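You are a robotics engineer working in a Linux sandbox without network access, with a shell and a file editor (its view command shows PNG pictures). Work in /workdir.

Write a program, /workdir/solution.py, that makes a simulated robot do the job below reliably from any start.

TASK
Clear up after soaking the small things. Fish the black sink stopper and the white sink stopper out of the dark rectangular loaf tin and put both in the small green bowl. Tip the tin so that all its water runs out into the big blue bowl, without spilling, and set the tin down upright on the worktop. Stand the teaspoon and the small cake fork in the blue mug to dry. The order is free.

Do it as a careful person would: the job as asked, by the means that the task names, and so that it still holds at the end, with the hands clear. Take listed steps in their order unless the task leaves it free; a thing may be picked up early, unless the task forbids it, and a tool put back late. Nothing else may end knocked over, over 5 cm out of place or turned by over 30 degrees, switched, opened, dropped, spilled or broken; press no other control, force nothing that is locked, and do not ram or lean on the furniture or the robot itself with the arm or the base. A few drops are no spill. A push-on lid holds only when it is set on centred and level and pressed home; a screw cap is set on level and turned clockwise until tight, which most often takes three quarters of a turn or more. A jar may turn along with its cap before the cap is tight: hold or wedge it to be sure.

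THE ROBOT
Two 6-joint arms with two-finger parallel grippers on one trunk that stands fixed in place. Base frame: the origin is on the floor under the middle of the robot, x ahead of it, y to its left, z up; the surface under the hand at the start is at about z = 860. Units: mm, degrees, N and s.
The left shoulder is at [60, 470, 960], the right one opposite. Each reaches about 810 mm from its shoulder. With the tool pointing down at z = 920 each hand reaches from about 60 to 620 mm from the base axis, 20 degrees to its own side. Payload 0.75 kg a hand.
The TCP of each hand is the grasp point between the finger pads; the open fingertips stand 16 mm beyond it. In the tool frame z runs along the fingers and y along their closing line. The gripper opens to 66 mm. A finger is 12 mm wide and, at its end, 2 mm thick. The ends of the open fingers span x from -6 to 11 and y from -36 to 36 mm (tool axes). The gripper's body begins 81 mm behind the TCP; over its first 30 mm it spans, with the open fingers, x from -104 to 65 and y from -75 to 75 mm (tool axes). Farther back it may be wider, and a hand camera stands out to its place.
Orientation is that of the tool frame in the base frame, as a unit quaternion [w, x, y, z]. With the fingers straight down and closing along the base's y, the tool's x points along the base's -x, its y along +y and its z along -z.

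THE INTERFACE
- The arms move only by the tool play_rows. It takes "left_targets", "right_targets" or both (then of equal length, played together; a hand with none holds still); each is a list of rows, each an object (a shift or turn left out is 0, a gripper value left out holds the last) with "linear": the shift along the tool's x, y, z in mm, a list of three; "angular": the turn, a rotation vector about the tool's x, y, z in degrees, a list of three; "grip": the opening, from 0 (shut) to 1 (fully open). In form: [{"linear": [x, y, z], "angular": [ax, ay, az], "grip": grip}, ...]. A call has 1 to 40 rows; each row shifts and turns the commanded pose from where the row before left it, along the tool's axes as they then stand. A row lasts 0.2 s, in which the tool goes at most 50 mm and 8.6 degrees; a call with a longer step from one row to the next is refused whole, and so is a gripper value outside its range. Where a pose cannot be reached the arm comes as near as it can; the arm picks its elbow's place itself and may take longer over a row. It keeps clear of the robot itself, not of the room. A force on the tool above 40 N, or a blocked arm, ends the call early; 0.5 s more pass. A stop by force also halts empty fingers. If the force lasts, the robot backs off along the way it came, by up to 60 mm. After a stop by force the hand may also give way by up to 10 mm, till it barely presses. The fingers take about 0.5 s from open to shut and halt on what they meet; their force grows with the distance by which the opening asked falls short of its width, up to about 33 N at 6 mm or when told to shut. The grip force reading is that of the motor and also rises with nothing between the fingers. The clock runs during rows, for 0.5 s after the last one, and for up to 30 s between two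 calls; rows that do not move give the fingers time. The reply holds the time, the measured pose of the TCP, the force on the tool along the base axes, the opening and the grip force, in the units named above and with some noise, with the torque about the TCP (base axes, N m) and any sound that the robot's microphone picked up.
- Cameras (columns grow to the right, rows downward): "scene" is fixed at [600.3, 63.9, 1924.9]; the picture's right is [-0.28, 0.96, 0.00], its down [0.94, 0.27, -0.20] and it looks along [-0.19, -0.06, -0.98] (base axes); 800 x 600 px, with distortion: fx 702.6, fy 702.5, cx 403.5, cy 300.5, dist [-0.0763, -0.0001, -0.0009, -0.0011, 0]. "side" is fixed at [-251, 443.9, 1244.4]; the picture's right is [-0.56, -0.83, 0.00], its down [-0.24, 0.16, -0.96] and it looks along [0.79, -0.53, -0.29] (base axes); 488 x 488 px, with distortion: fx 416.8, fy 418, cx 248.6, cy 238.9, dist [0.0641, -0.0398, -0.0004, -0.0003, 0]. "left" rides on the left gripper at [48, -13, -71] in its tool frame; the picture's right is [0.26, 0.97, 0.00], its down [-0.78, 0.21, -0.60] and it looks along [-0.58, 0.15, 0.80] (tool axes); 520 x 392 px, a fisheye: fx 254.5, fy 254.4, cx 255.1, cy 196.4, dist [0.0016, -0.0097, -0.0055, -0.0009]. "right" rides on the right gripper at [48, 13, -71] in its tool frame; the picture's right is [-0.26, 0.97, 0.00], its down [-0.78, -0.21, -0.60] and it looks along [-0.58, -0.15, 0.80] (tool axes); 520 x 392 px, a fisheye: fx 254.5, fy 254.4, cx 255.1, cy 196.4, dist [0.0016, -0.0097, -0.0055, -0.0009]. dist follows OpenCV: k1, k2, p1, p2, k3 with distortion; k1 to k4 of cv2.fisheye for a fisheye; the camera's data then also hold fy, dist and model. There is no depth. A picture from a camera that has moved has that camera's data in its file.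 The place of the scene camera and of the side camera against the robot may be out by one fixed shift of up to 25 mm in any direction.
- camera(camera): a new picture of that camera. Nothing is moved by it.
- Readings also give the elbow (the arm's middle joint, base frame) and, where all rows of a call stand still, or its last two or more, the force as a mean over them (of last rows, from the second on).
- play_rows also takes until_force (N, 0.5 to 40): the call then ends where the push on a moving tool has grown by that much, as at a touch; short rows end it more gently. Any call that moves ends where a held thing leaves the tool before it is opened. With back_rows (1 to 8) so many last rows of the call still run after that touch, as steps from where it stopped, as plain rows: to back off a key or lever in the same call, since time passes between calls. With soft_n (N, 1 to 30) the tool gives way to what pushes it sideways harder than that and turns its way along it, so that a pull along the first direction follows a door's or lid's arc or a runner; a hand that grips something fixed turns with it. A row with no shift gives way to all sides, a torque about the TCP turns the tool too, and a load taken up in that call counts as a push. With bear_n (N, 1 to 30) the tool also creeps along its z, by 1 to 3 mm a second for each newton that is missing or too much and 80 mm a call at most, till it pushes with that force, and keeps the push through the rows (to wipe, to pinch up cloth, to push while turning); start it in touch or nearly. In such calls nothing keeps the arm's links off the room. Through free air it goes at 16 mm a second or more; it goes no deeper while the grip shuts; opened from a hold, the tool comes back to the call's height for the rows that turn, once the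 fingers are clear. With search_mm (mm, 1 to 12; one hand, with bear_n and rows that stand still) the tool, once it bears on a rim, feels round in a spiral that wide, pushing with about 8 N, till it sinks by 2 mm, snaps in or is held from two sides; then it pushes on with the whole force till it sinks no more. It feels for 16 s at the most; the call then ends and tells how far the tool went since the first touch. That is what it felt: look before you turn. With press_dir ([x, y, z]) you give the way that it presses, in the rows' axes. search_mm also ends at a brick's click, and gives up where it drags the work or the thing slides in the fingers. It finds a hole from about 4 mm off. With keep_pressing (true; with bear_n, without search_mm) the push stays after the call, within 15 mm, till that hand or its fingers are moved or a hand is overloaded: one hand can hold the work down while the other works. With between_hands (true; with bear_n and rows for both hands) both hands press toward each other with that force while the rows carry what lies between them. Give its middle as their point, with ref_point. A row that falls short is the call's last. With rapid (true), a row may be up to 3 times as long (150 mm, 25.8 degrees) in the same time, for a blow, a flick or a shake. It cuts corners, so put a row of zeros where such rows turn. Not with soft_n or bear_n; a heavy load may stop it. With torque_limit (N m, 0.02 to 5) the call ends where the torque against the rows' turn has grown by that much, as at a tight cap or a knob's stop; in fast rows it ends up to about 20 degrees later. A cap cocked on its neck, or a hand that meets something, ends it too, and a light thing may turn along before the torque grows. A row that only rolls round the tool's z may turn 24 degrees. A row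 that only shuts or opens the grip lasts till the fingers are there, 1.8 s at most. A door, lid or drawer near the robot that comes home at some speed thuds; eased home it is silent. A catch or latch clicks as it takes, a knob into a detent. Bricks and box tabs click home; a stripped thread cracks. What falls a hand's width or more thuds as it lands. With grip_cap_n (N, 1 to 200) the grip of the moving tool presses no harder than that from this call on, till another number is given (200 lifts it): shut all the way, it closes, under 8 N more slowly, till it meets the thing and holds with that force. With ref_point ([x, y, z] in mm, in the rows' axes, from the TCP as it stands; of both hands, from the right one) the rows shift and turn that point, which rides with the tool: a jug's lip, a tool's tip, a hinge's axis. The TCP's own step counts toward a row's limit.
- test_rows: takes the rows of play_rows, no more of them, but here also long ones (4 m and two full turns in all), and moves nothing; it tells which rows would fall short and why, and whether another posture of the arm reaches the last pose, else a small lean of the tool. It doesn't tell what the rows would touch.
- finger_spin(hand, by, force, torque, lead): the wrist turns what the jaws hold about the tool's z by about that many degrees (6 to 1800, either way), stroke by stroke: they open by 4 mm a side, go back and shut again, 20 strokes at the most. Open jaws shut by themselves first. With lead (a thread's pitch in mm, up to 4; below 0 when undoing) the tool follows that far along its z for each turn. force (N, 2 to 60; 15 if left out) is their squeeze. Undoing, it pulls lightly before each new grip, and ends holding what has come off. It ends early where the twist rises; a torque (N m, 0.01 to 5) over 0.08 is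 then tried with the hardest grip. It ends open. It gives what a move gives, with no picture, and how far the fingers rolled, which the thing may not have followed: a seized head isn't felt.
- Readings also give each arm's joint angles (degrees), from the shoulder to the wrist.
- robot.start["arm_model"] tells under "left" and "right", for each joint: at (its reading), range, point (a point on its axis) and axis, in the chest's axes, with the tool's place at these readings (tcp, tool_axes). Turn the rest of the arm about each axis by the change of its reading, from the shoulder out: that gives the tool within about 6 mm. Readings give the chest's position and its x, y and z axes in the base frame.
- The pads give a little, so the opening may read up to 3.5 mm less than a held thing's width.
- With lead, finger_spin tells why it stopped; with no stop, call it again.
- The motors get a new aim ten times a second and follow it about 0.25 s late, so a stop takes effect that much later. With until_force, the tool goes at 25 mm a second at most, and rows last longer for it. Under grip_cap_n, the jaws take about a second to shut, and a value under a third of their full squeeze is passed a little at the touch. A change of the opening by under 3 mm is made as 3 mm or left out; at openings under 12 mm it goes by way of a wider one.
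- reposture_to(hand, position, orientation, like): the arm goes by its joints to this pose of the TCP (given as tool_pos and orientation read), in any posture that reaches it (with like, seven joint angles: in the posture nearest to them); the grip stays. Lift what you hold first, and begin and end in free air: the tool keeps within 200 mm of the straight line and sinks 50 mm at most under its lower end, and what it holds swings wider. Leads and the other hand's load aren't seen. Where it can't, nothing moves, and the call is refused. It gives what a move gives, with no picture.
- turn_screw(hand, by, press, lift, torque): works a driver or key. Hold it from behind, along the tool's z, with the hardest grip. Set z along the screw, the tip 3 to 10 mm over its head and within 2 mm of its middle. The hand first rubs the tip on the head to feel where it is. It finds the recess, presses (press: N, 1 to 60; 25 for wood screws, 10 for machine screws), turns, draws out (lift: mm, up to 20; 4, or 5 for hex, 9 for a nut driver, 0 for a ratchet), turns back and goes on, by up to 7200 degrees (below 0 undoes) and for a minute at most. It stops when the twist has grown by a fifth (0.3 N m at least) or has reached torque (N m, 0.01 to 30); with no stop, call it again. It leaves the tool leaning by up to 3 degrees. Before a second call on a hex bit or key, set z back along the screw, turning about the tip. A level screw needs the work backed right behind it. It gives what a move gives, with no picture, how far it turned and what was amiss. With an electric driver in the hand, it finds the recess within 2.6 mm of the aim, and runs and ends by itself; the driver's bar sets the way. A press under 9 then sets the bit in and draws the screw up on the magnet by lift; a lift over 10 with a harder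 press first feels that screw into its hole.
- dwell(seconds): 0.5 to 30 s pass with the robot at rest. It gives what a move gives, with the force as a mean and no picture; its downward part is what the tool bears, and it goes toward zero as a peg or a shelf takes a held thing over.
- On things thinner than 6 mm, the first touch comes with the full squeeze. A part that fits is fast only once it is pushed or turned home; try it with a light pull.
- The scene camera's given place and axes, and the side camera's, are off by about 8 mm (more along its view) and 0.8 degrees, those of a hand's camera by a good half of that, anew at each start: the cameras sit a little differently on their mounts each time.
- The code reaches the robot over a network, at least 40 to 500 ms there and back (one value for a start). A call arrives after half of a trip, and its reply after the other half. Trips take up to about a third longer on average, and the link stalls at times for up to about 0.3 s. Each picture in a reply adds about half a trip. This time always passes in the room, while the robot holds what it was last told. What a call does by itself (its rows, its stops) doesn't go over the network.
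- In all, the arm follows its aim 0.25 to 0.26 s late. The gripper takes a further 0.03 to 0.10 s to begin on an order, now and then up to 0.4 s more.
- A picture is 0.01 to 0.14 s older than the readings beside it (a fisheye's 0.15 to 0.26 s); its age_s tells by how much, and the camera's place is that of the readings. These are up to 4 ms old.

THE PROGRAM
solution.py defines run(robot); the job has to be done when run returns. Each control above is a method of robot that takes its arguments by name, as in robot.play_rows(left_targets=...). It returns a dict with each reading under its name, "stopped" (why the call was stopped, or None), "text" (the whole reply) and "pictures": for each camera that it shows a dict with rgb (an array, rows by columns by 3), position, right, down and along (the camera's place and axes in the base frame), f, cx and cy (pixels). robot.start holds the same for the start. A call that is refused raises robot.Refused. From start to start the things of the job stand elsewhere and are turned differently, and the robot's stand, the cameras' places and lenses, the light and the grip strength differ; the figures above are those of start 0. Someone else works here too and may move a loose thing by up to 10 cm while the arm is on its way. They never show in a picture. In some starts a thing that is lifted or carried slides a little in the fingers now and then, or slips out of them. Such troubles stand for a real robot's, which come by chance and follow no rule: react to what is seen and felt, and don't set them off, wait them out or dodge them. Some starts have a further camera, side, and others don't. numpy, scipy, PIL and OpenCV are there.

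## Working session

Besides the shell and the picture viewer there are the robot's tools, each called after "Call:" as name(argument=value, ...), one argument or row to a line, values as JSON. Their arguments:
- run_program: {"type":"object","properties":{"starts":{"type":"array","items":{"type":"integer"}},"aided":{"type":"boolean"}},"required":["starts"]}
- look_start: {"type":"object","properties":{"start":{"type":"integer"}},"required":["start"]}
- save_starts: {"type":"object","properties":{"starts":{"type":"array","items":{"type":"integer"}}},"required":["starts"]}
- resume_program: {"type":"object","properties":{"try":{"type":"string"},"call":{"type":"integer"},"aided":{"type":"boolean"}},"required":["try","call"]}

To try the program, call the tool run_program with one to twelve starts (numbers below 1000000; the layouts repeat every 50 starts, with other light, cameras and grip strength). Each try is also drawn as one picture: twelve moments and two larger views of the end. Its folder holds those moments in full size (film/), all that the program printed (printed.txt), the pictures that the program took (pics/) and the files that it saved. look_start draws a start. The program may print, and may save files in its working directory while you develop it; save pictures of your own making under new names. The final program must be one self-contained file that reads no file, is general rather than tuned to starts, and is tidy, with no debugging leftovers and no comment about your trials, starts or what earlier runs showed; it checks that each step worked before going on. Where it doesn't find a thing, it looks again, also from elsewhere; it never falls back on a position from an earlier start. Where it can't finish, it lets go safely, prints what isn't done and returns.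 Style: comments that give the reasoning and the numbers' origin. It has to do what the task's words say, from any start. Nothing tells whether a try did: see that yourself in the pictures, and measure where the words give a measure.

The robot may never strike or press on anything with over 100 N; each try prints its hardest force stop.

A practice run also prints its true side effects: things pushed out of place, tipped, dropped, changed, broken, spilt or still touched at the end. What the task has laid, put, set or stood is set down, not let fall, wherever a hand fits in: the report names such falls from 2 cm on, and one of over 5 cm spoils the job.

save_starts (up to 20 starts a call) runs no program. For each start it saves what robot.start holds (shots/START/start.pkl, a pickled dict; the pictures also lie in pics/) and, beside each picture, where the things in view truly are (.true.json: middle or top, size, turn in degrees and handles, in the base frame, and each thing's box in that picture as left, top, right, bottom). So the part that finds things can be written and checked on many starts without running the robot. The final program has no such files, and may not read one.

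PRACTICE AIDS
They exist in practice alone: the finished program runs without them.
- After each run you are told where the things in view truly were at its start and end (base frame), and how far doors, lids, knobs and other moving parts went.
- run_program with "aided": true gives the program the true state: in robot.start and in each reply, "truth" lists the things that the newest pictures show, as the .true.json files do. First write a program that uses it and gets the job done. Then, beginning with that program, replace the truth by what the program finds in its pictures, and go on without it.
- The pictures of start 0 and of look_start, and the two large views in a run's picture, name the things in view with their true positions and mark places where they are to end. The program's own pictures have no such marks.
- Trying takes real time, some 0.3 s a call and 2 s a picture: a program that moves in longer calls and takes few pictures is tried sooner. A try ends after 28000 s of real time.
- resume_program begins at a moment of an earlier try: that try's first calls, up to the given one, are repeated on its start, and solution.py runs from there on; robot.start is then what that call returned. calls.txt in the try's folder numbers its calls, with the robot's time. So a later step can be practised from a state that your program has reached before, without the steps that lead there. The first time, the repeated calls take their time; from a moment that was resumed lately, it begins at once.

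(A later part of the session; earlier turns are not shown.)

Call:
run_program(
  starts=[62,63,64,65,66,67,68,69,70,71,72,73],
  aided=true,
)

```text
start 62: the program ran to its end; ended at 756 s after 312 calls; force stops 0; side effects: none; picture: runs/035_start62/film.png
truly, at the start (base frame, mm): sink stopper middle [480.0, 330.0, 877.0], turned -90.0 degrees; cereal bowl middle [364.0, 107.0, 894.0], turned -84.0 degrees; sink stopper middle [580.0, 330.0, 877.0], turned -90.0 degrees; loaf tin middle [530.0, 330.0, 895.0], turned 0.0 degrees; serving bowl middle [595.0, 120.0, 910.0], turned -90.0 degrees; dark worktop top [660.0, 100.0, 860.0], turned -90.0 degrees; teaspoon middle [465.0, -91.0, 867.0], turned -77.0 degrees; blue mug top [550.0, -60.0, 867.0], turned 0.0 degrees; cake fork middle [490.0, -289.0, 863.0], turned 0.0 degrees; tumbler middle [430.0, -650.0, 906.0], turned -90.0 degrees; kitchen scale middle [610.0, -630.0, 869.0], turned -90.0 degrees
truly, at the end (base frame, mm): sink stopper middle [378.0, 119.0, 884.0], turned -110.0 degrees; cereal bowl middle [364.0, 107.0, 894.0], turned -84.0 degrees; sink stopper middle [346.0, 92.0, 888.0], turned 172.0 degrees; loaf tin middle [530.0, 348.0, 895.0], turned 1.0 degrees; serving bowl middle [595.0, 120.0, 910.0], turned -90.0 degrees; dark worktop top [660.0, 100.0, 860.0], turned -90.0 degrees; teaspoon middle [571.0, -54.0, 930.0], turned -150.0 degrees; blue mug top [552.0, -58.0, 867.0], turned 0.0 degrees; cake fork middle [561.0, -57.0, 927.0], turned -85.0 degrees; tumbler middle [430.0, -650.0, 906.0], turned -90.0 degrees
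truly, parts that move: toaster browning dial turns from 0 (shut) to 250 (open) degrees: 100 at the start, 100 to 100 on the way, 100 at the end; kitchen scale tare button slides from 0 (shut) to 2 (open) mm: -0 at the start, -0 to -0 on the way, -0 at the end; right base cupboard door turns from 0 (shut) to 108 (open) degrees: 0 at the start, 0 to 0 on the way, 0 at the end; toaster lever slides from 0 (shut) to 76 (open) mm: -0 at the start, -0 to -0 on the way, -0 at the end; toaster cancel button slides from 0 (shut) to 2 (open) mm: -0 at the start, -0 to -0 on the way, -0 at the end; kettle lid turns from 0 (shut) to 82 (open) degrees: -0 at the start, -0 to -0 on the way, -0 at the end; kettle switch turns from 0 (shut) to 14 (open) degrees: 0 at the start, 0 to 0 on the way, 0 at the end
spoon: the fingers didn't get hold of the spoon
spoon: the fingers didn't get hold of the spoon
All done.

start 63: the program ran to its end; ended at 403 s after 192 calls; force stops 0; side effects: none; picture: runs/035_start63/film.png
truly, at the start (base frame, mm): sink stopper middle [480.0, 380.0, 877.0], turned -90.0 degrees; cereal bowl middle [355.0, 191.0, 894.0], turned -16.0 degrees; sink stopper middle [580.0, 380.0, 877.0], turned -90.0 degrees; loaf tin middle [530.0, 380.0, 895.0], turned 0.0 degrees; serving bowl middle [595.0, 170.0, 910.0], turned -90.0 degrees; dark worktop top [660.0, 150.0, 860.0], turned -90.0 degrees; teaspoon middle [411.0, -75.0, 867.0], turned 30.0 degrees; blue mug top [550.0, -10.0, 867.0], turned 0.0 degrees; cake fork middle [490.0, -239.0, 863.0], turned 0.0 degrees; tumbler middle [430.0, -600.0, 906.0], turned -90.0 degrees; kitchen scale tare button middle [524.0, -635.0, 879.0], slid to -0.0 (shut 0.0, open 2.0);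 kitchen scale middle [610.0, -580.0, 869.0], turned -90.0 degrees
truly, at the end (base frame, mm): sink stopper middle [369.0, 204.0, 885.0], turned -134.0 degrees; cereal bowl middle [355.0, 191.0, 894.0], turned -16.0 degrees; sink stopper middle [339.0, 175.0, 889.0], turned -163.0 degrees; loaf tin middle [530.0, 393.0, 895.0], turned 0.0 degrees; serving bowl middle [595.0, 170.0, 910.0], turned -90.0 degrees; dark worktop top [660.0, 150.0, 860.0], turned -90.0 degrees; teaspoon middle [558.0, 3.0, 928.0], turned -110.0 degrees; blue mug top [550.0, -10.0, 867.0], turned 0.0 degrees; cake fork middle [553.0, -5.0, 928.0], turned -34.0 degrees; tumbler middle [430.0, -600.0, 906.0], turned -90.0 degrees; kitchen scale tare button middle [524.0, -635.0, 879.0], slid to -0.0 (shut 0.0, open 2.0); kitchen scale middle [610.0, -580.0, 869.0], turned -90.0 degrees
truly, parts that move: kitchen scale tare button slides from 0 (shut) to 2 (open) mm: -0 at the start, -0 to -0 on the way, -0 at the end; right base cupboard door turns from 0 (shut) to 108 (open) degrees: 0 at the start, 0 to 0 on the way, 0 at the end; toaster browning dial turns from 0 (shut) to 250 (open) degrees: 100 at the start, 100 to 100 on the way, 100 at the end; toaster lever slides from 0 (shut) to 76 (open) mm: -0 at the start, -0 to -0 on the way, -0 at the end; toaster cancel button slides from 0 (shut) to 2 (open) mm: -0 at the start, -0 to -0 on the way, -0 at the end; kettle lid turns from 0 (shut) to 82 (open) degrees: -0 at the start, -0 to -0 on the way, -0 at the end; kettle switch turns from 0 (shut) to 14 (open) degrees: 0 at the start, 0 to 0 on the way, 0 at the end
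All done.

start 64: the program ran to its end; ended at 400 s after 204 calls; force stops 0; side effects: none; picture: runs/035_start64/film.png
truly, at the start (base frame, mm): sink stopper middle [530.0, 280.0, 877.0], turned -90.0 degrees; cereal bowl middle [450.0, 70.0, 894.0], turned -90.0 degrees; sink stopper middle [630.0, 280.0, 877.0], turned -90.0 degrees; loaf tin middle [580.0, 280.0, 895.0], turned 0.0 degrees; serving bowl middle [645.0, 70.0, 910.0], turned -90.0 degrees; dark worktop top [710.0, 50.0, 860.0], turned -90.0 degrees; teaspoon middle [409.0, -182.0, 867.0], turned 107.0 degrees; blue mug top [600.0, -110.0, 867.0], turned 0.0 degrees; cake fork middle [540.0, -339.0, 863.0], turned 0.0 degrees; tumbler middle [480.0, -700.0, 906.0], turned -90.0 degrees
truly, at the end (base frame, mm): sink stopper middle [463.0, 83.0, 884.0], turned -94.0 degrees; cereal bowl middle [450.0, 70.0, 894.0], turned -90.0 degrees; sink stopper middle [433.0, 55.0, 890.0], turned -166.0 degrees; loaf tin middle [580.0, 297.0, 895.0], turned 1.0 degrees; serving bowl middle [645.0, 70.0, 910.0], turned -90.0 degrees; dark worktop top [710.0, 50.0, 860.0], turned -90.0 degrees; teaspoon middle [607.0, -95.0, 928.0], turned -122.0 degrees; blue mug top [600.0, -110.0, 867.0], turned 0.0 degrees; cake fork middle [601.0, -102.0, 928.0], turned -30.0 degrees; tumbler middle [480.0, -700.0, 906.0], turned -90.0 degrees
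truly, parts that move: kitchen scale tare button slides from 0 (shut) to 2 (open) mm: -0 at the start, -0 to -0 on the way, -0 at the end; toaster browning dial turns from 0 (shut) to 250 (open) degrees: 100 at the start, 100 to 100 on the way, 100 at the end; right base cupboard door turns from 0 (shut) to 108 (open) degrees: 0 at the start, 0 to 0 on the way, 0 at the end; toaster cancel button slides from 0 (shut) to 2 (open) mm: -0 at the start, -0 to -0 on the way, -0 at the end; toaster lever slides from 0 (shut) to 76 (open) mm: -0 at the start, -0 to -0 on the way, -0 at the end; kettle lid turns from 0 (shut) to 82 (open) degrees: -0 at the start, -0 to -0 on the way, -0 at the end; kettle switch turns from 0 (shut) to 14 (open) degrees: 0 at the start, 0 to 0 on the way, 0 at the end
fork: the fork isn't where it was
All done.

start 65: the program ran to its end; ended at 366 s after 193 calls; force stops 0; side effects: none; picture: runs/035_start65/film.png
truly, at the start (base frame, mm): sink stopper middle [480.0, 380.0, 877.0], turned -90.0 degrees; cereal bowl middle [356.0, 133.0, 894.0], turned 76.0 degrees; sink stopper middle [580.0, 380.0, 877.0], turned -90.0 degrees; loaf tin middle [530.0, 380.0, 895.0], turned 0.0 degrees; serving bowl middle [595.0, 170.0, 910.0], turned -90.0 degrees; dark worktop top [660.0, 150.0, 860.0], turned -90.0 degrees; teaspoon middle [403.0, -25.0, 867.0], turned 38.0 degrees; blue mug top [550.0, -10.0, 867.0], turned 0.0 degrees; cake fork middle [490.0, -239.0, 863.0], turned 0.0 degrees; tumbler middle [430.0, -600.0, 906.0], turned -90.0 degrees; kitchen scale tare button middle [524.0, -635.0, 879.0], slid to -0.0 (shut 0.0, open 2.0); kitchen scale middle [610.0, -580.0, 869.0], turned -90.0 degrees
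truly, at the end (base frame, mm): sink stopper middle [371.0, 145.0, 885.0], turned -140.0 degrees; cereal bowl middle [356.0, 133.0, 894.0], turned 76.0 degrees; sink stopper middle [338.0, 121.0, 889.0], turned 175.0 degrees; loaf tin middle [535.0, 391.0, 895.0], turned 3.0 degrees; serving bowl middle [595.0, 170.0, 910.0], turned -90.0 degrees; dark worktop top [660.0, 150.0, 860.0], turned -90.0 degrees; teaspoon middle [571.0, -5.0, 931.0], turned -151.0 degrees; blue mug top [550.0, -10.0, 867.0], turned 0.0 degrees; cake fork middle [562.0, -12.0, 927.0], turned -75.0 degrees; tumbler middle [430.0, -600.0, 906.0], turned -90.0 degrees; kitchen scale tare button middle [524.0, -635.0, 879.0], slid to -0.0 (shut 0.0, open 2.0)
truly, parts that move: kitchen scale tare button slides from 0 (shut) to 2 (open) mm: -0 at the start, -0 to -0 on the way, -0 at the end; toaster browning dial turns from 0 (shut) to 250 (open) degrees: 100 at the start, 100 to 100 on the way, 100 at the end; right base cupboard door turns from 0 (shut) to 108 (open) degrees: 0 at the start, 0 to 0 on the way, 0 at the end; toaster cancel button slides from 0 (shut) to 2 (open) mm: -0 at the start, -0 to -0 on the way, -0 at the end; toaster lever slides from 0 (shut) to 76 (open) mm: -0 at the start, -0 to -0 on the way, -0 at the end; kettle lid turns from 0 (shut) to 82 (open) degrees: -0 at the start, -0 to -0 on the way, -0 at the end; kettle switch turns from 0 (shut) to 14 (open) degrees: 0 at the start, 0 to 0 on the way, 0 at the end
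All done.

start 66: the program ran to its end; ended at 416 s after 208 calls; force stops 0; side effects: none; picture: runs/035_start66/film.png
truly, at the start (base frame, mm): sink stopper middle [480.0, 330.0, 877.0], turned -90.0 degrees; cereal bowl middle [359.0, 89.0, 894.0], turned 97.0 degrees; sink stopper middle [580.0, 330.0, 877.0], turned -90.0 degrees; loaf tin middle [530.0, 330.0, 895.0], turned 0.0 degrees; serving bowl middle [595.0, 120.0, 910.0], turned -90.0 degrees; dark worktop top [660.0, 100.0, 860.0], turned -90.0 degrees; teaspoon middle [391.0, -117.0, 867.0], turned 32.0 degrees; blue mug top [550.0, -60.0, 867.0], turned 0.0 degrees; cake fork middle [490.0, -289.0, 863.0], turned 0.0 degrees; tumbler middle [430.0, -650.0, 906.0], turned -90.0 degrees; kitchen scale tare button middle [524.0, -685.0, 879.0], slid to -0.0 (shut 0.0, open 2.0)
truly, at the end (base frame, mm): sink stopper middle [373.0, 100.0, 884.0], turned -141.0 degrees; cereal bowl middle [359.0, 89.0, 894.0], turned 96.0 degrees; sink stopper middle [342.0, 74.0, 890.0], turned 174.0 degrees; loaf tin middle [536.0, 339.0, 895.0], turned 2.0 degrees; serving bowl middle [595.0, 120.0, 910.0], turned -90.0 degrees; dark worktop top [660.0, 100.0, 860.0], turned -90.0 degrees; teaspoon middle [562.0, -48.0, 928.0], turned -120.0 degrees; blue mug top [550.0, -60.0, 867.0], turned 0.0 degrees; cake fork middle [556.0, -55.0, 927.0], turned -69.0 degrees; tumbler middle [430.0, -650.0, 906.0], turned -90.0 degrees; kitchen scale tare button middle [524.0, -685.0, 879.0], slid to -0.0 (shut 0.0, open 2.0)
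truly, parts that move: kitchen scale tare button slides from 0 (shut) to 2 (open) mm: -0 at the start, -0 to -0 on the way, -0 at the end; toaster browning dial turns from 0 (shut) to 250 (open) degrees: 100 at the start, 100 to 100 on the way, 100 at the end; right base cupboard door turns from 0 (shut) to 108 (open) degrees: 0 at the start, 0 to 0 on the way, 0 at the end; toaster lever slides from 0 (shut) to 76 (open) mm: -0 at the start, -0 to -0 on the way, -0 at the end; toaster cancel button slides from 0 (shut) to 2 (open) mm: -0 at the start, -0 to -0 on the way, -0 at the end; kettle lid turns from 0 (shut) to 82 (open) degrees: -0 at the start, -0 to -0 on the way, -0 at the end; kettle switch turns from 0 (shut) to 14 (open) degrees: 0 at the start, 0 to 0 on the way, 0 at the end; top drawer slides from 0 (shut) to 595 (open) mm: 0 at the start, 0 to 0 on the way, 0 at the end
fork: it has slipped out of the right hand
All done.

start 67: the program ran to its end; ended at 393 s after 192 calls; force stops 0; side effects: none; picture: runs/035_start67/film.png
truly, at the start (base frame, mm): sink stopper middle [430.0, 330.0, 877.0], turned -90.0 degrees; cereal bowl middle [300.0, 73.0, 894.0], turned 173.0 degrees; sink stopper middle [530.0, 330.0, 877.0], turned -90.0 degrees; loaf tin middle [480.0, 330.0, 895.0], turned 0.0 degrees; serving bowl middle [545.0, 120.0, 910.0], turned -90.0 degrees; dark worktop top [610.0, 100.0, 860.0], turned -90.0 degrees; teaspoon middle [345.0, -158.0, 867.0], turned 157.0 degrees; blue mug top [500.0, -60.0, 867.0], turned 0.0 degrees; cake fork middle [440.0, -289.0, 863.0], turned 0.0 degrees; tumbler middle [380.0, -650.0, 906.0], turned -90.0 degrees; kitchen scale tare button middle [474.0, -685.0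, 879.0], slid to -0.0 (shut 0.0, open 2.0); kitchen scale middle [560.0, -630.0, 869.0], turned -90.0 degrees
truly, at the end (base frame, mm): sink stopper middle [315.0, 82.0, 884.0], turned -103.0 degrees; cereal bowl middle [300.0, 73.0, 894.0], turned 173.0 degrees; sink stopper middle [280.0, 61.0, 889.0], turned 166.0 degrees; loaf tin middle [482.0, 346.0, 895.0], turned 0.0 degrees; serving bowl middle [545.0, 120.0, 910.0], turned -90.0 degrees; dark worktop top [610.0, 100.0, 860.0], turned -90.0 degrees; teaspoon middle [520.0, -54.0, 930.0], turned -174.0 degrees; blue mug top [500.0, -60.0, 867.0], turned 0.0 degrees; cake fork middle [517.0, -62.0, 931.0], turned -53.0 degrees; tumbler middle [380.0, -650.0, 906.0], turned -90.0 degrees; kitchen scale tare button middle [474.0, -685.0, 879.0], slid to -0.0 (shut 0.0, open 2.0); kitchen scale middle [560.0, -630.0, 869.0], turned -90.0 degrees
truly, parts that move: kitchen scale tare button slides from 0 (shut) to 2 (open) mm: -0 at the start, -0 to -0 on the way, -0 at the end; toaster browning dial turns from 0 (shut) to 250 (open) degrees: 100 at the start, 100 to 100 on the way, 100 at the end; right base cupboard door turns from 0 (shut) to 108 (open) degrees: 0 at the start, 0 to 0 on the way, 0 at the end; toaster cancel button slides from 0 (shut) to 2 (open) mm: -0 at the start, -0 to -0 on the way, -0 at the end; toaster lever slides from 0 (shut) to 76 (open) mm: -0 at the start, -0 to -0 on the way, -0 at the end; kettle lid turns from 0 (shut) to 82 (open) degrees: -0 at the start, -0 to -0 on the way, -0 at the end; kettle switch turns from 0 (shut) to 14 (open) degrees: 0 at the start, 0 to 0 on the way, 0 at the end
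All done.

start 68: the program ran to its end; ended at 365 s after 192 calls; force stops 0; side effects: none; picture: runs/035_start68/film.png
truly, at the start (base frame, mm): sink stopper middle [430.0, 330.0, 877.0], turned -90.0 degrees; cereal bowl middle [312.0, 120.0, 894.0], turned -112.0 degrees; sink stopper middle [530.0, 330.0, 877.0], turned -90.0 degrees; loaf tin middle [480.0, 330.0, 895.0], turned 0.0 degrees; serving bowl middle [545.0, 120.0, 910.0], turned -90.0 degrees; dark worktop top [610.0, 100.0, 860.0], turned -90.0 degrees; teaspoon middle [327.0, -124.0, 867.0], turned -112.0 degrees; blue mug top [500.0, -60.0, 867.0], turned 0.0 degrees; cake fork middle [440.0, -289.0, 863.0], turned 0.0 degrees; tumbler middle [380.0, -650.0, 906.0], turned -90.0 degrees; kitchen scale tare button middle [474.0, -685.0, 879.0], slid to -0.0 (shut 0.0, open 2.0); kitchen scale middle [560.0, -630.0, 869.0], turned -90.0 degrees
truly, at the end (base frame, mm): sink stopper middle [326.0, 132.0, 884.0], turned -129.0 degrees; cereal bowl middle [312.0, 120.0, 894.0], turned -112.0 degrees; sink stopper middle [296.0, 103.0, 889.0], turned 171.0 degrees; loaf tin middle [482.0, 342.0, 895.0], turned 1.0 degrees; serving bowl middle [545.0, 120.0, 910.0], turned -90.0 degrees; dark worktop top [610.0, 100.0, 860.0], turned -90.0 degrees; teaspoon middle [519.0, -58.0, 929.0], turned -180.0 degrees; blue mug top [500.0, -60.0, 867.0], turned 0.0 degrees; cake fork middle [511.0, -63.0, 927.0], turned -73.0 degrees; tumbler middle [380.0, -650.0, 906.0], turned -90.0 degrees; kitchen scale tare button middle [474.0, -685.0, 879.0], slid to -0.0 (shut 0.0, open 2.0); kitchen scale middle [560.0, -630.0, 869.0], turned -90.0 degrees
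truly, parts that move: kitchen scale tare button slides from 0 (shut) to 2 (open) mm: -0 at the start, -0 to -0 on the way, -0 at the end; toaster browning dial turns from 0 (shut) to 250 (open) degrees: 100 at the start, 100 to 100 on the way, 100 at the end; right base cupboard door turns from 0 (shut) to 108 (open) degrees: 0 at the start, 0 to 0 on the way, 0 at the end; toaster lever slides from 0 (shut) to 76 (open) mm: -0 at the start, -0 to -0 on the way, -0 at the end; toaster cancel button slides from 0 (shut) to 2 (open) mm: -0 at the start, -0 to -0 on the way, -0 at the end; kettle lid turns from 0 (shut) to 82 (open) degrees: -0 at the start, -0 to -0 on the way, -0 at the end; kettle switch turns from 0 (shut) to 14 (open) degrees: 0 at the start, 0 to 0 on the way, 0 at the end; top drawer slides from 0 (shut) to 595 (open) mm: 0 at the start, 0 to 0 on the way, 0 at the end
All done.

start 69: the program ran to its end; ended at 509 s after 220 calls; force stops 0; side effects: none; picture: runs/035_start69/film.png
truly, at the start (base frame, mm): sink stopper middle [480.0, 330.0, 877.0], turned -90.0 degrees; cereal bowl middle [367.0, 107.0, 894.0], turned 81.0 degrees; sink stopper middle [580.0, 330.0, 877.0], turned -90.0 degrees; loaf tin middle [530.0, 330.0, 895.0], turned 0.0 degrees; serving bowl middle [595.0, 120.0, 910.0], turned -90.0 degrees; dark worktop top [660.0, 100.0, 860.0], turned -90.0 degrees; teaspoon middle [405.0, -171.0, 867.0], turned -80.0 degrees; blue mug top [550.0, -60.0, 867.0], turned 0.0 degrees; cake fork middle [490.0, -289.0, 863.0], turned 0.0 degrees; tumbler middle [430.0, -650.0, 906.0], turned -90.0 degrees; kitchen scale tare button middle [524.0, -685.0, 879.0], slid to -0.0 (shut 0.0, open 2.0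)
truly, at the end (base frame, mm): sink stopper middle [376.0, 121.0, 883.0], turned -151.0 degrees; cereal bowl middle [367.0, 107.0, 894.0], turned 81.0 degrees; sink stopper middle [350.0, 93.0, 890.0], turned 175.0 degrees; loaf tin middle [532.0, 343.0, 895.0], turned 1.0 degrees; serving bowl middle [595.0, 120.0, 910.0], turned -90.0 degrees; dark worktop top [660.0, 100.0, 860.0], turned -90.0 degrees; teaspoon middle [570.0, -55.0, 931.0], turned 151.0 degrees; blue mug top [550.0, -60.0, 867.0], turned 0.0 degrees; cake fork middle [558.0, -50.0, 926.0], turned -57.0 degrees; tumbler middle [430.0, -650.0, 906.0], turned -90.0 degrees; kitchen scale tare button middle [524.0, -685.0, 879.0], slid to -0.0 (shut 0.0, open 2.0)
truly, parts that move: kitchen scale tare button slides from 0 (shut) to 2 (open) mm: -0 at the start, -0 to -0 on the way, -0 at the end; toaster browning dial turns from 0 (shut) to 250 (open) degrees: 100 at the start, 100 to 100 on the way, 100 at the end; right base cupboard door turns from 0 (shut) to 108 (open) degrees: 0 at the start, 0 to 0 on the way, 0 at the end; toaster lever slides from 0 (shut) to 76 (open) mm: -0 at the start, -0 to -0 on the way, -0 at the end; toaster cancel button slides from 0 (shut) to 2 (open) mm: -0 at the start, -0 to -0 on the way, -0 at the end; kettle lid turns from 0 (shut) to 82 (open) degrees: -0 at the start, -0 to -0 on the way, -0 at the end; kettle switch turns from 0 (shut) to 14 (open) degrees: 0 at the start, 0 to 0 on the way, 0 at the end
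spoon: the spoon isn't where it was
spoon: it has slipped out of the right hand
All done.

start 70: the program ran to its end; ended at 423 s after 192 calls; force stops 0; side effects: none; picture: runs/035_start70/film.png
truly, at the start (base frame, mm): sink stopper middle [480.0, 330.0, 877.0], turned -90.0 degrees; cereal bowl middle [360.0, 134.0, 894.0], turned 69.0 degrees; sink stopper middle [580.0, 330.0, 877.0], turned -90.0 degrees; loaf tin middle [530.0, 330.0, 895.0], turned 0.0 degrees; serving bowl middle [595.0, 120.0, 910.0], turned -90.0 degrees; dark worktop top [660.0, 100.0, 860.0], turned -90.0 degrees; teaspoon middle [417.0, -246.0, 867.0], turned -76.0 degrees; blue mug top [452.0, -108.0, 867.0], turned 163.0 degrees; cake fork middle [490.0, -289.0, 863.0], turned 0.0 degrees; tumbler middle [430.0, -650.0, 906.0], turned -90.0 degrees; kitchen scale tare button middle [524.0, -685.0, 879.0], slid to -0.0 (shut 0.0, open 2.0)
truly, at the end (base frame, mm): sink stopper middle [373.0, 147.0, 884.0], turned -109.0 degrees; cereal bowl middle [360.0, 134.0, 894.0], turned 68.0 degrees; sink stopper middle [345.0, 117.0, 889.0], turned 178.0 degrees; loaf tin middle [530.0, 348.0, 895.0], turned 0.0 degrees; serving bowl middle [595.0, 120.0, 910.0], turned -90.0 degrees; dark worktop top [660.0, 100.0, 860.0], turned -90.0 degrees; teaspoon middle [458.0, -92.0, 928.0], turned -109.0 degrees; blue mug top [452.0, -108.0, 867.0], turned 163.0 degrees; cake fork middle [448.0, -97.0, 927.0], turned -23.0 degrees; tumbler middle [430.0, -650.0, 906.0], turned -90.0 degrees; kitchen scale tare button middle [524.0, -685.0, 879.0], slid to -0.0 (shut 0.0, open 2.0)
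truly, parts that move: kitchen scale tare button slides from 0 (shut) to 2 (open) mm: -0 at the start, -0 to -0 on the way, -0 at the end; toaster browning dial turns from 0 (shut) to 250 (open) degrees: 100 at the start, 100 to 100 on the way, 100 at the end; right base cupboard door turns from 0 (shut) to 108 (open) degrees: 0 at the start, 0 to 0 on the way, 0 at the end; toaster lever slides from 0 (shut) to 76 (open) mm: -0 at the start, -0 to -0 on the way, -0 at the end; toaster cancel button slides from 0 (shut) to 2 (open) mm: -0 at the start, -0 to -0 on the way, -0 at the end; kettle lid turns from 0 (shut) to 82 (open) degrees: -0 at the start, -0 to -0 on the way, -0 at the end; kettle switch turns from 0 (shut) to 14 (open) degrees: 0 at the start, 0 to 0 on the way, 0 at the end; top drawer slides from 0 (shut) to 595 (open) mm: 0 at the start, 0 to 0 on the way, 0 at the end
All done.

start 71: the program ran to its end; ended at 424 s after 204 calls; force stops 0; side effects: none; picture: runs/035_start71/film.png
truly, at the start (base frame, mm): sink stopper middle [480.0, 280.0, 877.0], turned -90.0 degrees; cereal bowl middle [359.0, 27.0, 894.0], turned 107.0 degrees; sink stopper middle [580.0, 280.0, 877.0], turned -90.0 degrees; loaf tin middle [530.0, 280.0, 895.0], turned 0.0 degrees; serving bowl middle [595.0, 70.0, 910.0], turned -90.0 degrees; dark worktop top [660.0, 50.0, 860.0], turned -90.0 degrees; teaspoon middle [372.0, -212.0, 867.0], turned 153.0 degrees; blue mug top [550.0, -110.0, 867.0], turned 0.0 degrees; cake fork middle [490.0, -339.0, 863.0], turned 0.0 degrees; tumbler middle [430.0, -700.0, 906.0], turned -90.0 degrees; kitchen scale tare button middle [524.0, -735.0, 879.0], slid to -0.0 (shut 0.0, open 2.0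)
truly, at the end (base frame, mm): sink stopper middle [375.0, 36.0, 884.0], turned -102.0 degrees; cereal bowl middle [359.0, 27.0, 894.0], turned 107.0 degrees; sink stopper middle [340.0, 14.0, 889.0], turned -177.0 degrees; loaf tin middle [534.0, 291.0, 895.0], turned 2.0 degrees; serving bowl middle [595.0, 70.0, 910.0], turned -90.0 degrees; dark worktop top [660.0, 50.0, 860.0], turned -90.0 degrees; teaspoon middle [571.0, -108.0, 930.0], turned -171.0 degrees; blue mug top [550.0, -110.0, 867.0], turned 0.0 degrees; cake fork middle [561.0, -116.0, 926.0], turned -91.0 degrees; tumbler middle [430.0, -700.0, 906.0], turned -90.0 degrees; kitchen scale tare button middle [524.0, -735.0, 879.0], slid to -0.0 (shut 0.0, open 2.0)
truly, parts that move: kitchen scale tare button slides from 0 (shut) to 2 (open) mm: -0 at the start, -0 to -0 on the way, -0 at the end; toaster browning dial turns from 0 (shut) to 250 (open) degrees: 100 at the start, 100 to 100 on the way, 100 at the end; right base cupboard door turns from 0 (shut) to 108 (open) degrees: 0 at the start, 0 to 0 on the way, 0 at the end; toaster lever slides from 0 (shut) to 76 (open) mm: -0 at the start, -0 to -0 on the way, -0 at the end; toaster cancel button slides from 0 (shut) to 2 (open) mm: -0 at the start, -0 to -0 on the way, -0 at the end; kettle lid turns from 0 (shut) to 82 (open) degrees: -0 at the start, -0 to -0 on the way, -0 at the end; kettle switch turns from 0 (shut) to 14 (open) degrees: 0 at the start, 0 to 0 on the way, 0 at the end
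fork: the fork isn't where it was
All done.

start 72: the program ran to its end; ended at 412 s after 193 calls; force stops 0; side effects: none; picture: runs/035_start72/film.png
truly, at the start (base frame, mm): sink stopper middle [530.0, 380.0, 877.0], turned -90.0 degrees; cereal bowl middle [450.0, 170.0, 894.0], turned -90.0 degrees; sink stopper middle [630.0, 380.0, 877.0], turned -90.0 degrees; loaf tin middle [580.0, 380.0, 895.0], turned 0.0 degrees; serving bowl middle [645.0, 170.0, 910.0], turned -90.0 degrees; dark worktop top [710.0, 150.0, 860.0], turned -90.0 degrees; teaspoon middle [458.0, -52.0, 867.0], turned 174.0 degrees; blue mug top [600.0, -10.0, 867.0], turned 0.0 degrees; cake fork middle [540.0, -239.0, 863.0], turned 0.0 degrees; tumbler middle [480.0, -600.0, 906.0], turned -90.0 degrees; kitchen scale tare button middle [574.0, -635.0, 879.0], slid to -0.0 (shut 0.0, open 2.0)
truly, at the end (base frame, mm): sink stopper middle [461.0, 184.0, 884.0], turned -158.0 degrees; cereal bowl middle [450.0, 170.0, 894.0], turned -90.0 degrees; sink stopper middle [436.0, 153.0, 889.0], turned -173.0 degrees; loaf tin middle [584.0, 393.0, 895.0], turned 1.0 degrees; serving bowl middle [645.0, 170.0, 910.0], turned -90.0 degrees; dark worktop top [710.0, 150.0, 860.0], turned -90.0 degrees; teaspoon middle [615.0, -6.0, 927.0], turned -150.0 degrees; cake fork middle [606.0, 2.0, 927.0], turned -78.0 degrees; tumbler middle [480.0, -600.0, 906.0], turned -90.0 degrees; kitchen scale tare button middle [574.0, -635.0, 879.0], slid to -0.0 (shut 0.0, open 2.0)
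truly, parts that move: kitchen scale tare button slides from 0 (shut) to 2 (open) mm: -0 at the start, -0 to -0 on the way, -0 at the end; toaster browning dial turns from 0 (shut) to 250 (open) degrees: 100 at the start, 100 to 100 on the way, 100 at the end; right base cupboard door turns from 0 (shut) to 108 (open) degrees: 0 at the start, 0 to 0 on the way, 0 at the end; toaster lever slides from 0 (shut) to 76 (open) mm: -0 at the start, -0 to -0 on the way, -0 at the end; toaster cancel button slides from 0 (shut) to 2 (open) mm: -0 at the start, -0 to -0 on the way, -0 at the end; kettle lid turns from 0 (shut) to 82 (open) degrees: -0 at the start, -0 to -0 on the way, -0 at the end; kettle switch turns from 0 (shut) to 14 (open) degrees: 0 at the start, 0 to 0 on the way, 0 at the end; top drawer slides from 0 (shut) to 595 (open) mm: 0 at the start, 0 to 0 on the way, 0 at the end
All done.

start 73: the program ran to its end; ended at 371 s after 191 calls; force stops 0; side effects: none; picture: runs/035_start73/film.png
truly, at the start (base frame, mm): sink stopper middle [430.0, 180.0, 877.0], turned -90.0 degrees; cereal bowl middle [321.0, -82.0, 894.0], turned 98.0 degrees; sink stopper middle [530.0, 180.0, 877.0], turned -90.0 degrees; loaf tin middle [480.0, 180.0, 895.0], turned 0.0 degrees; serving bowl middle [545.0, -30.0, 910.0], turned -90.0 degrees; dark worktop top [610.0, -50.0, 860.0], turned -90.0 degrees; teaspoon middle [352.0, -406.0, 867.0], turned -38.0 degrees; blue mug top [500.0, -210.0, 867.0], turned 0.0 degrees; cake fork middle [440.0, -439.0, 863.0], turned 0.0 degrees; mug middle [518.0, -210.0, 907.0], turned 0.0 degrees; toaster browning dial middle [612.0, 550.0, 898.0], turned to 100.0 degrees (shut 0.0, open 250.0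); toaster cancel button middle [615.0, 610.0, 898.0], slid to -0.0 (shut 0.0, open 2.0)
truly, at the end (base frame, mm): sink stopper middle [338.0, -75.0, 884.0], turned -171.0 degrees; cereal bowl middle [321.0, -82.0, 894.0], turned 98.0 degrees; sink stopper middle [302.0, -91.0, 889.0], turned -109.0 degrees; loaf tin middle [494.0, 189.0, 895.0], turned 2.0 degrees; serving bowl middle [545.0, -30.0, 910.0], turned -90.0 degrees; dark worktop top [610.0, -50.0, 860.0], turned -90.0 degrees; teaspoon middle [505.0, -191.0, 930.0], turned -110.0 degrees; blue mug top [500.0, -210.0, 867.0], turned 0.0 degrees; cake fork middle [509.0, -200.0, 928.0], turned -7.0 degrees; tumbler middle [380.0, -800.0, 906.0], turned -90.0 degrees; toaster browning dial middle [612.0, 550.0, 898.0], turned to 100.0 degrees (shut 0.0, open 250.0)
truly, parts that move: toaster browning dial turns from 0 (shut) to 250 (open) degrees: 100 at the start, 100 to 100 on the way, 100 at the end; toaster cancel button slides from 0 (shut) to 2 (open) mm: -0 at the start, -0 to -0 on the way, -0 at the end; toaster lever slides from 0 (shut) to 76 (open) mm: -0 at the start, -0 to -0 on the way, -0 at the end; kitchen scale tare button slides from 0 (shut) to 2 (open) mm: -0 at the start, -0 to -0 on the way, -0 at the end; right base cupboard door turns from 0 (shut) to 108 (open) degrees: 0 at the start, 0 to 0 on the way, 0 at the end; kettle lid turns from 0 (shut) to 82 (open) degrees: -0 at the start, -0 to -0 on the way, -0 at the end; kettle switch turns from 0 (shut) to 14 (open) degrees: 0 at the start, 0 to 0 on the way, 0 at the end; top drawer slides from 0 (shut) to 595 (open) mm: 0 at the start, 0 to 0 on the way, 0 at the end
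All done.
```

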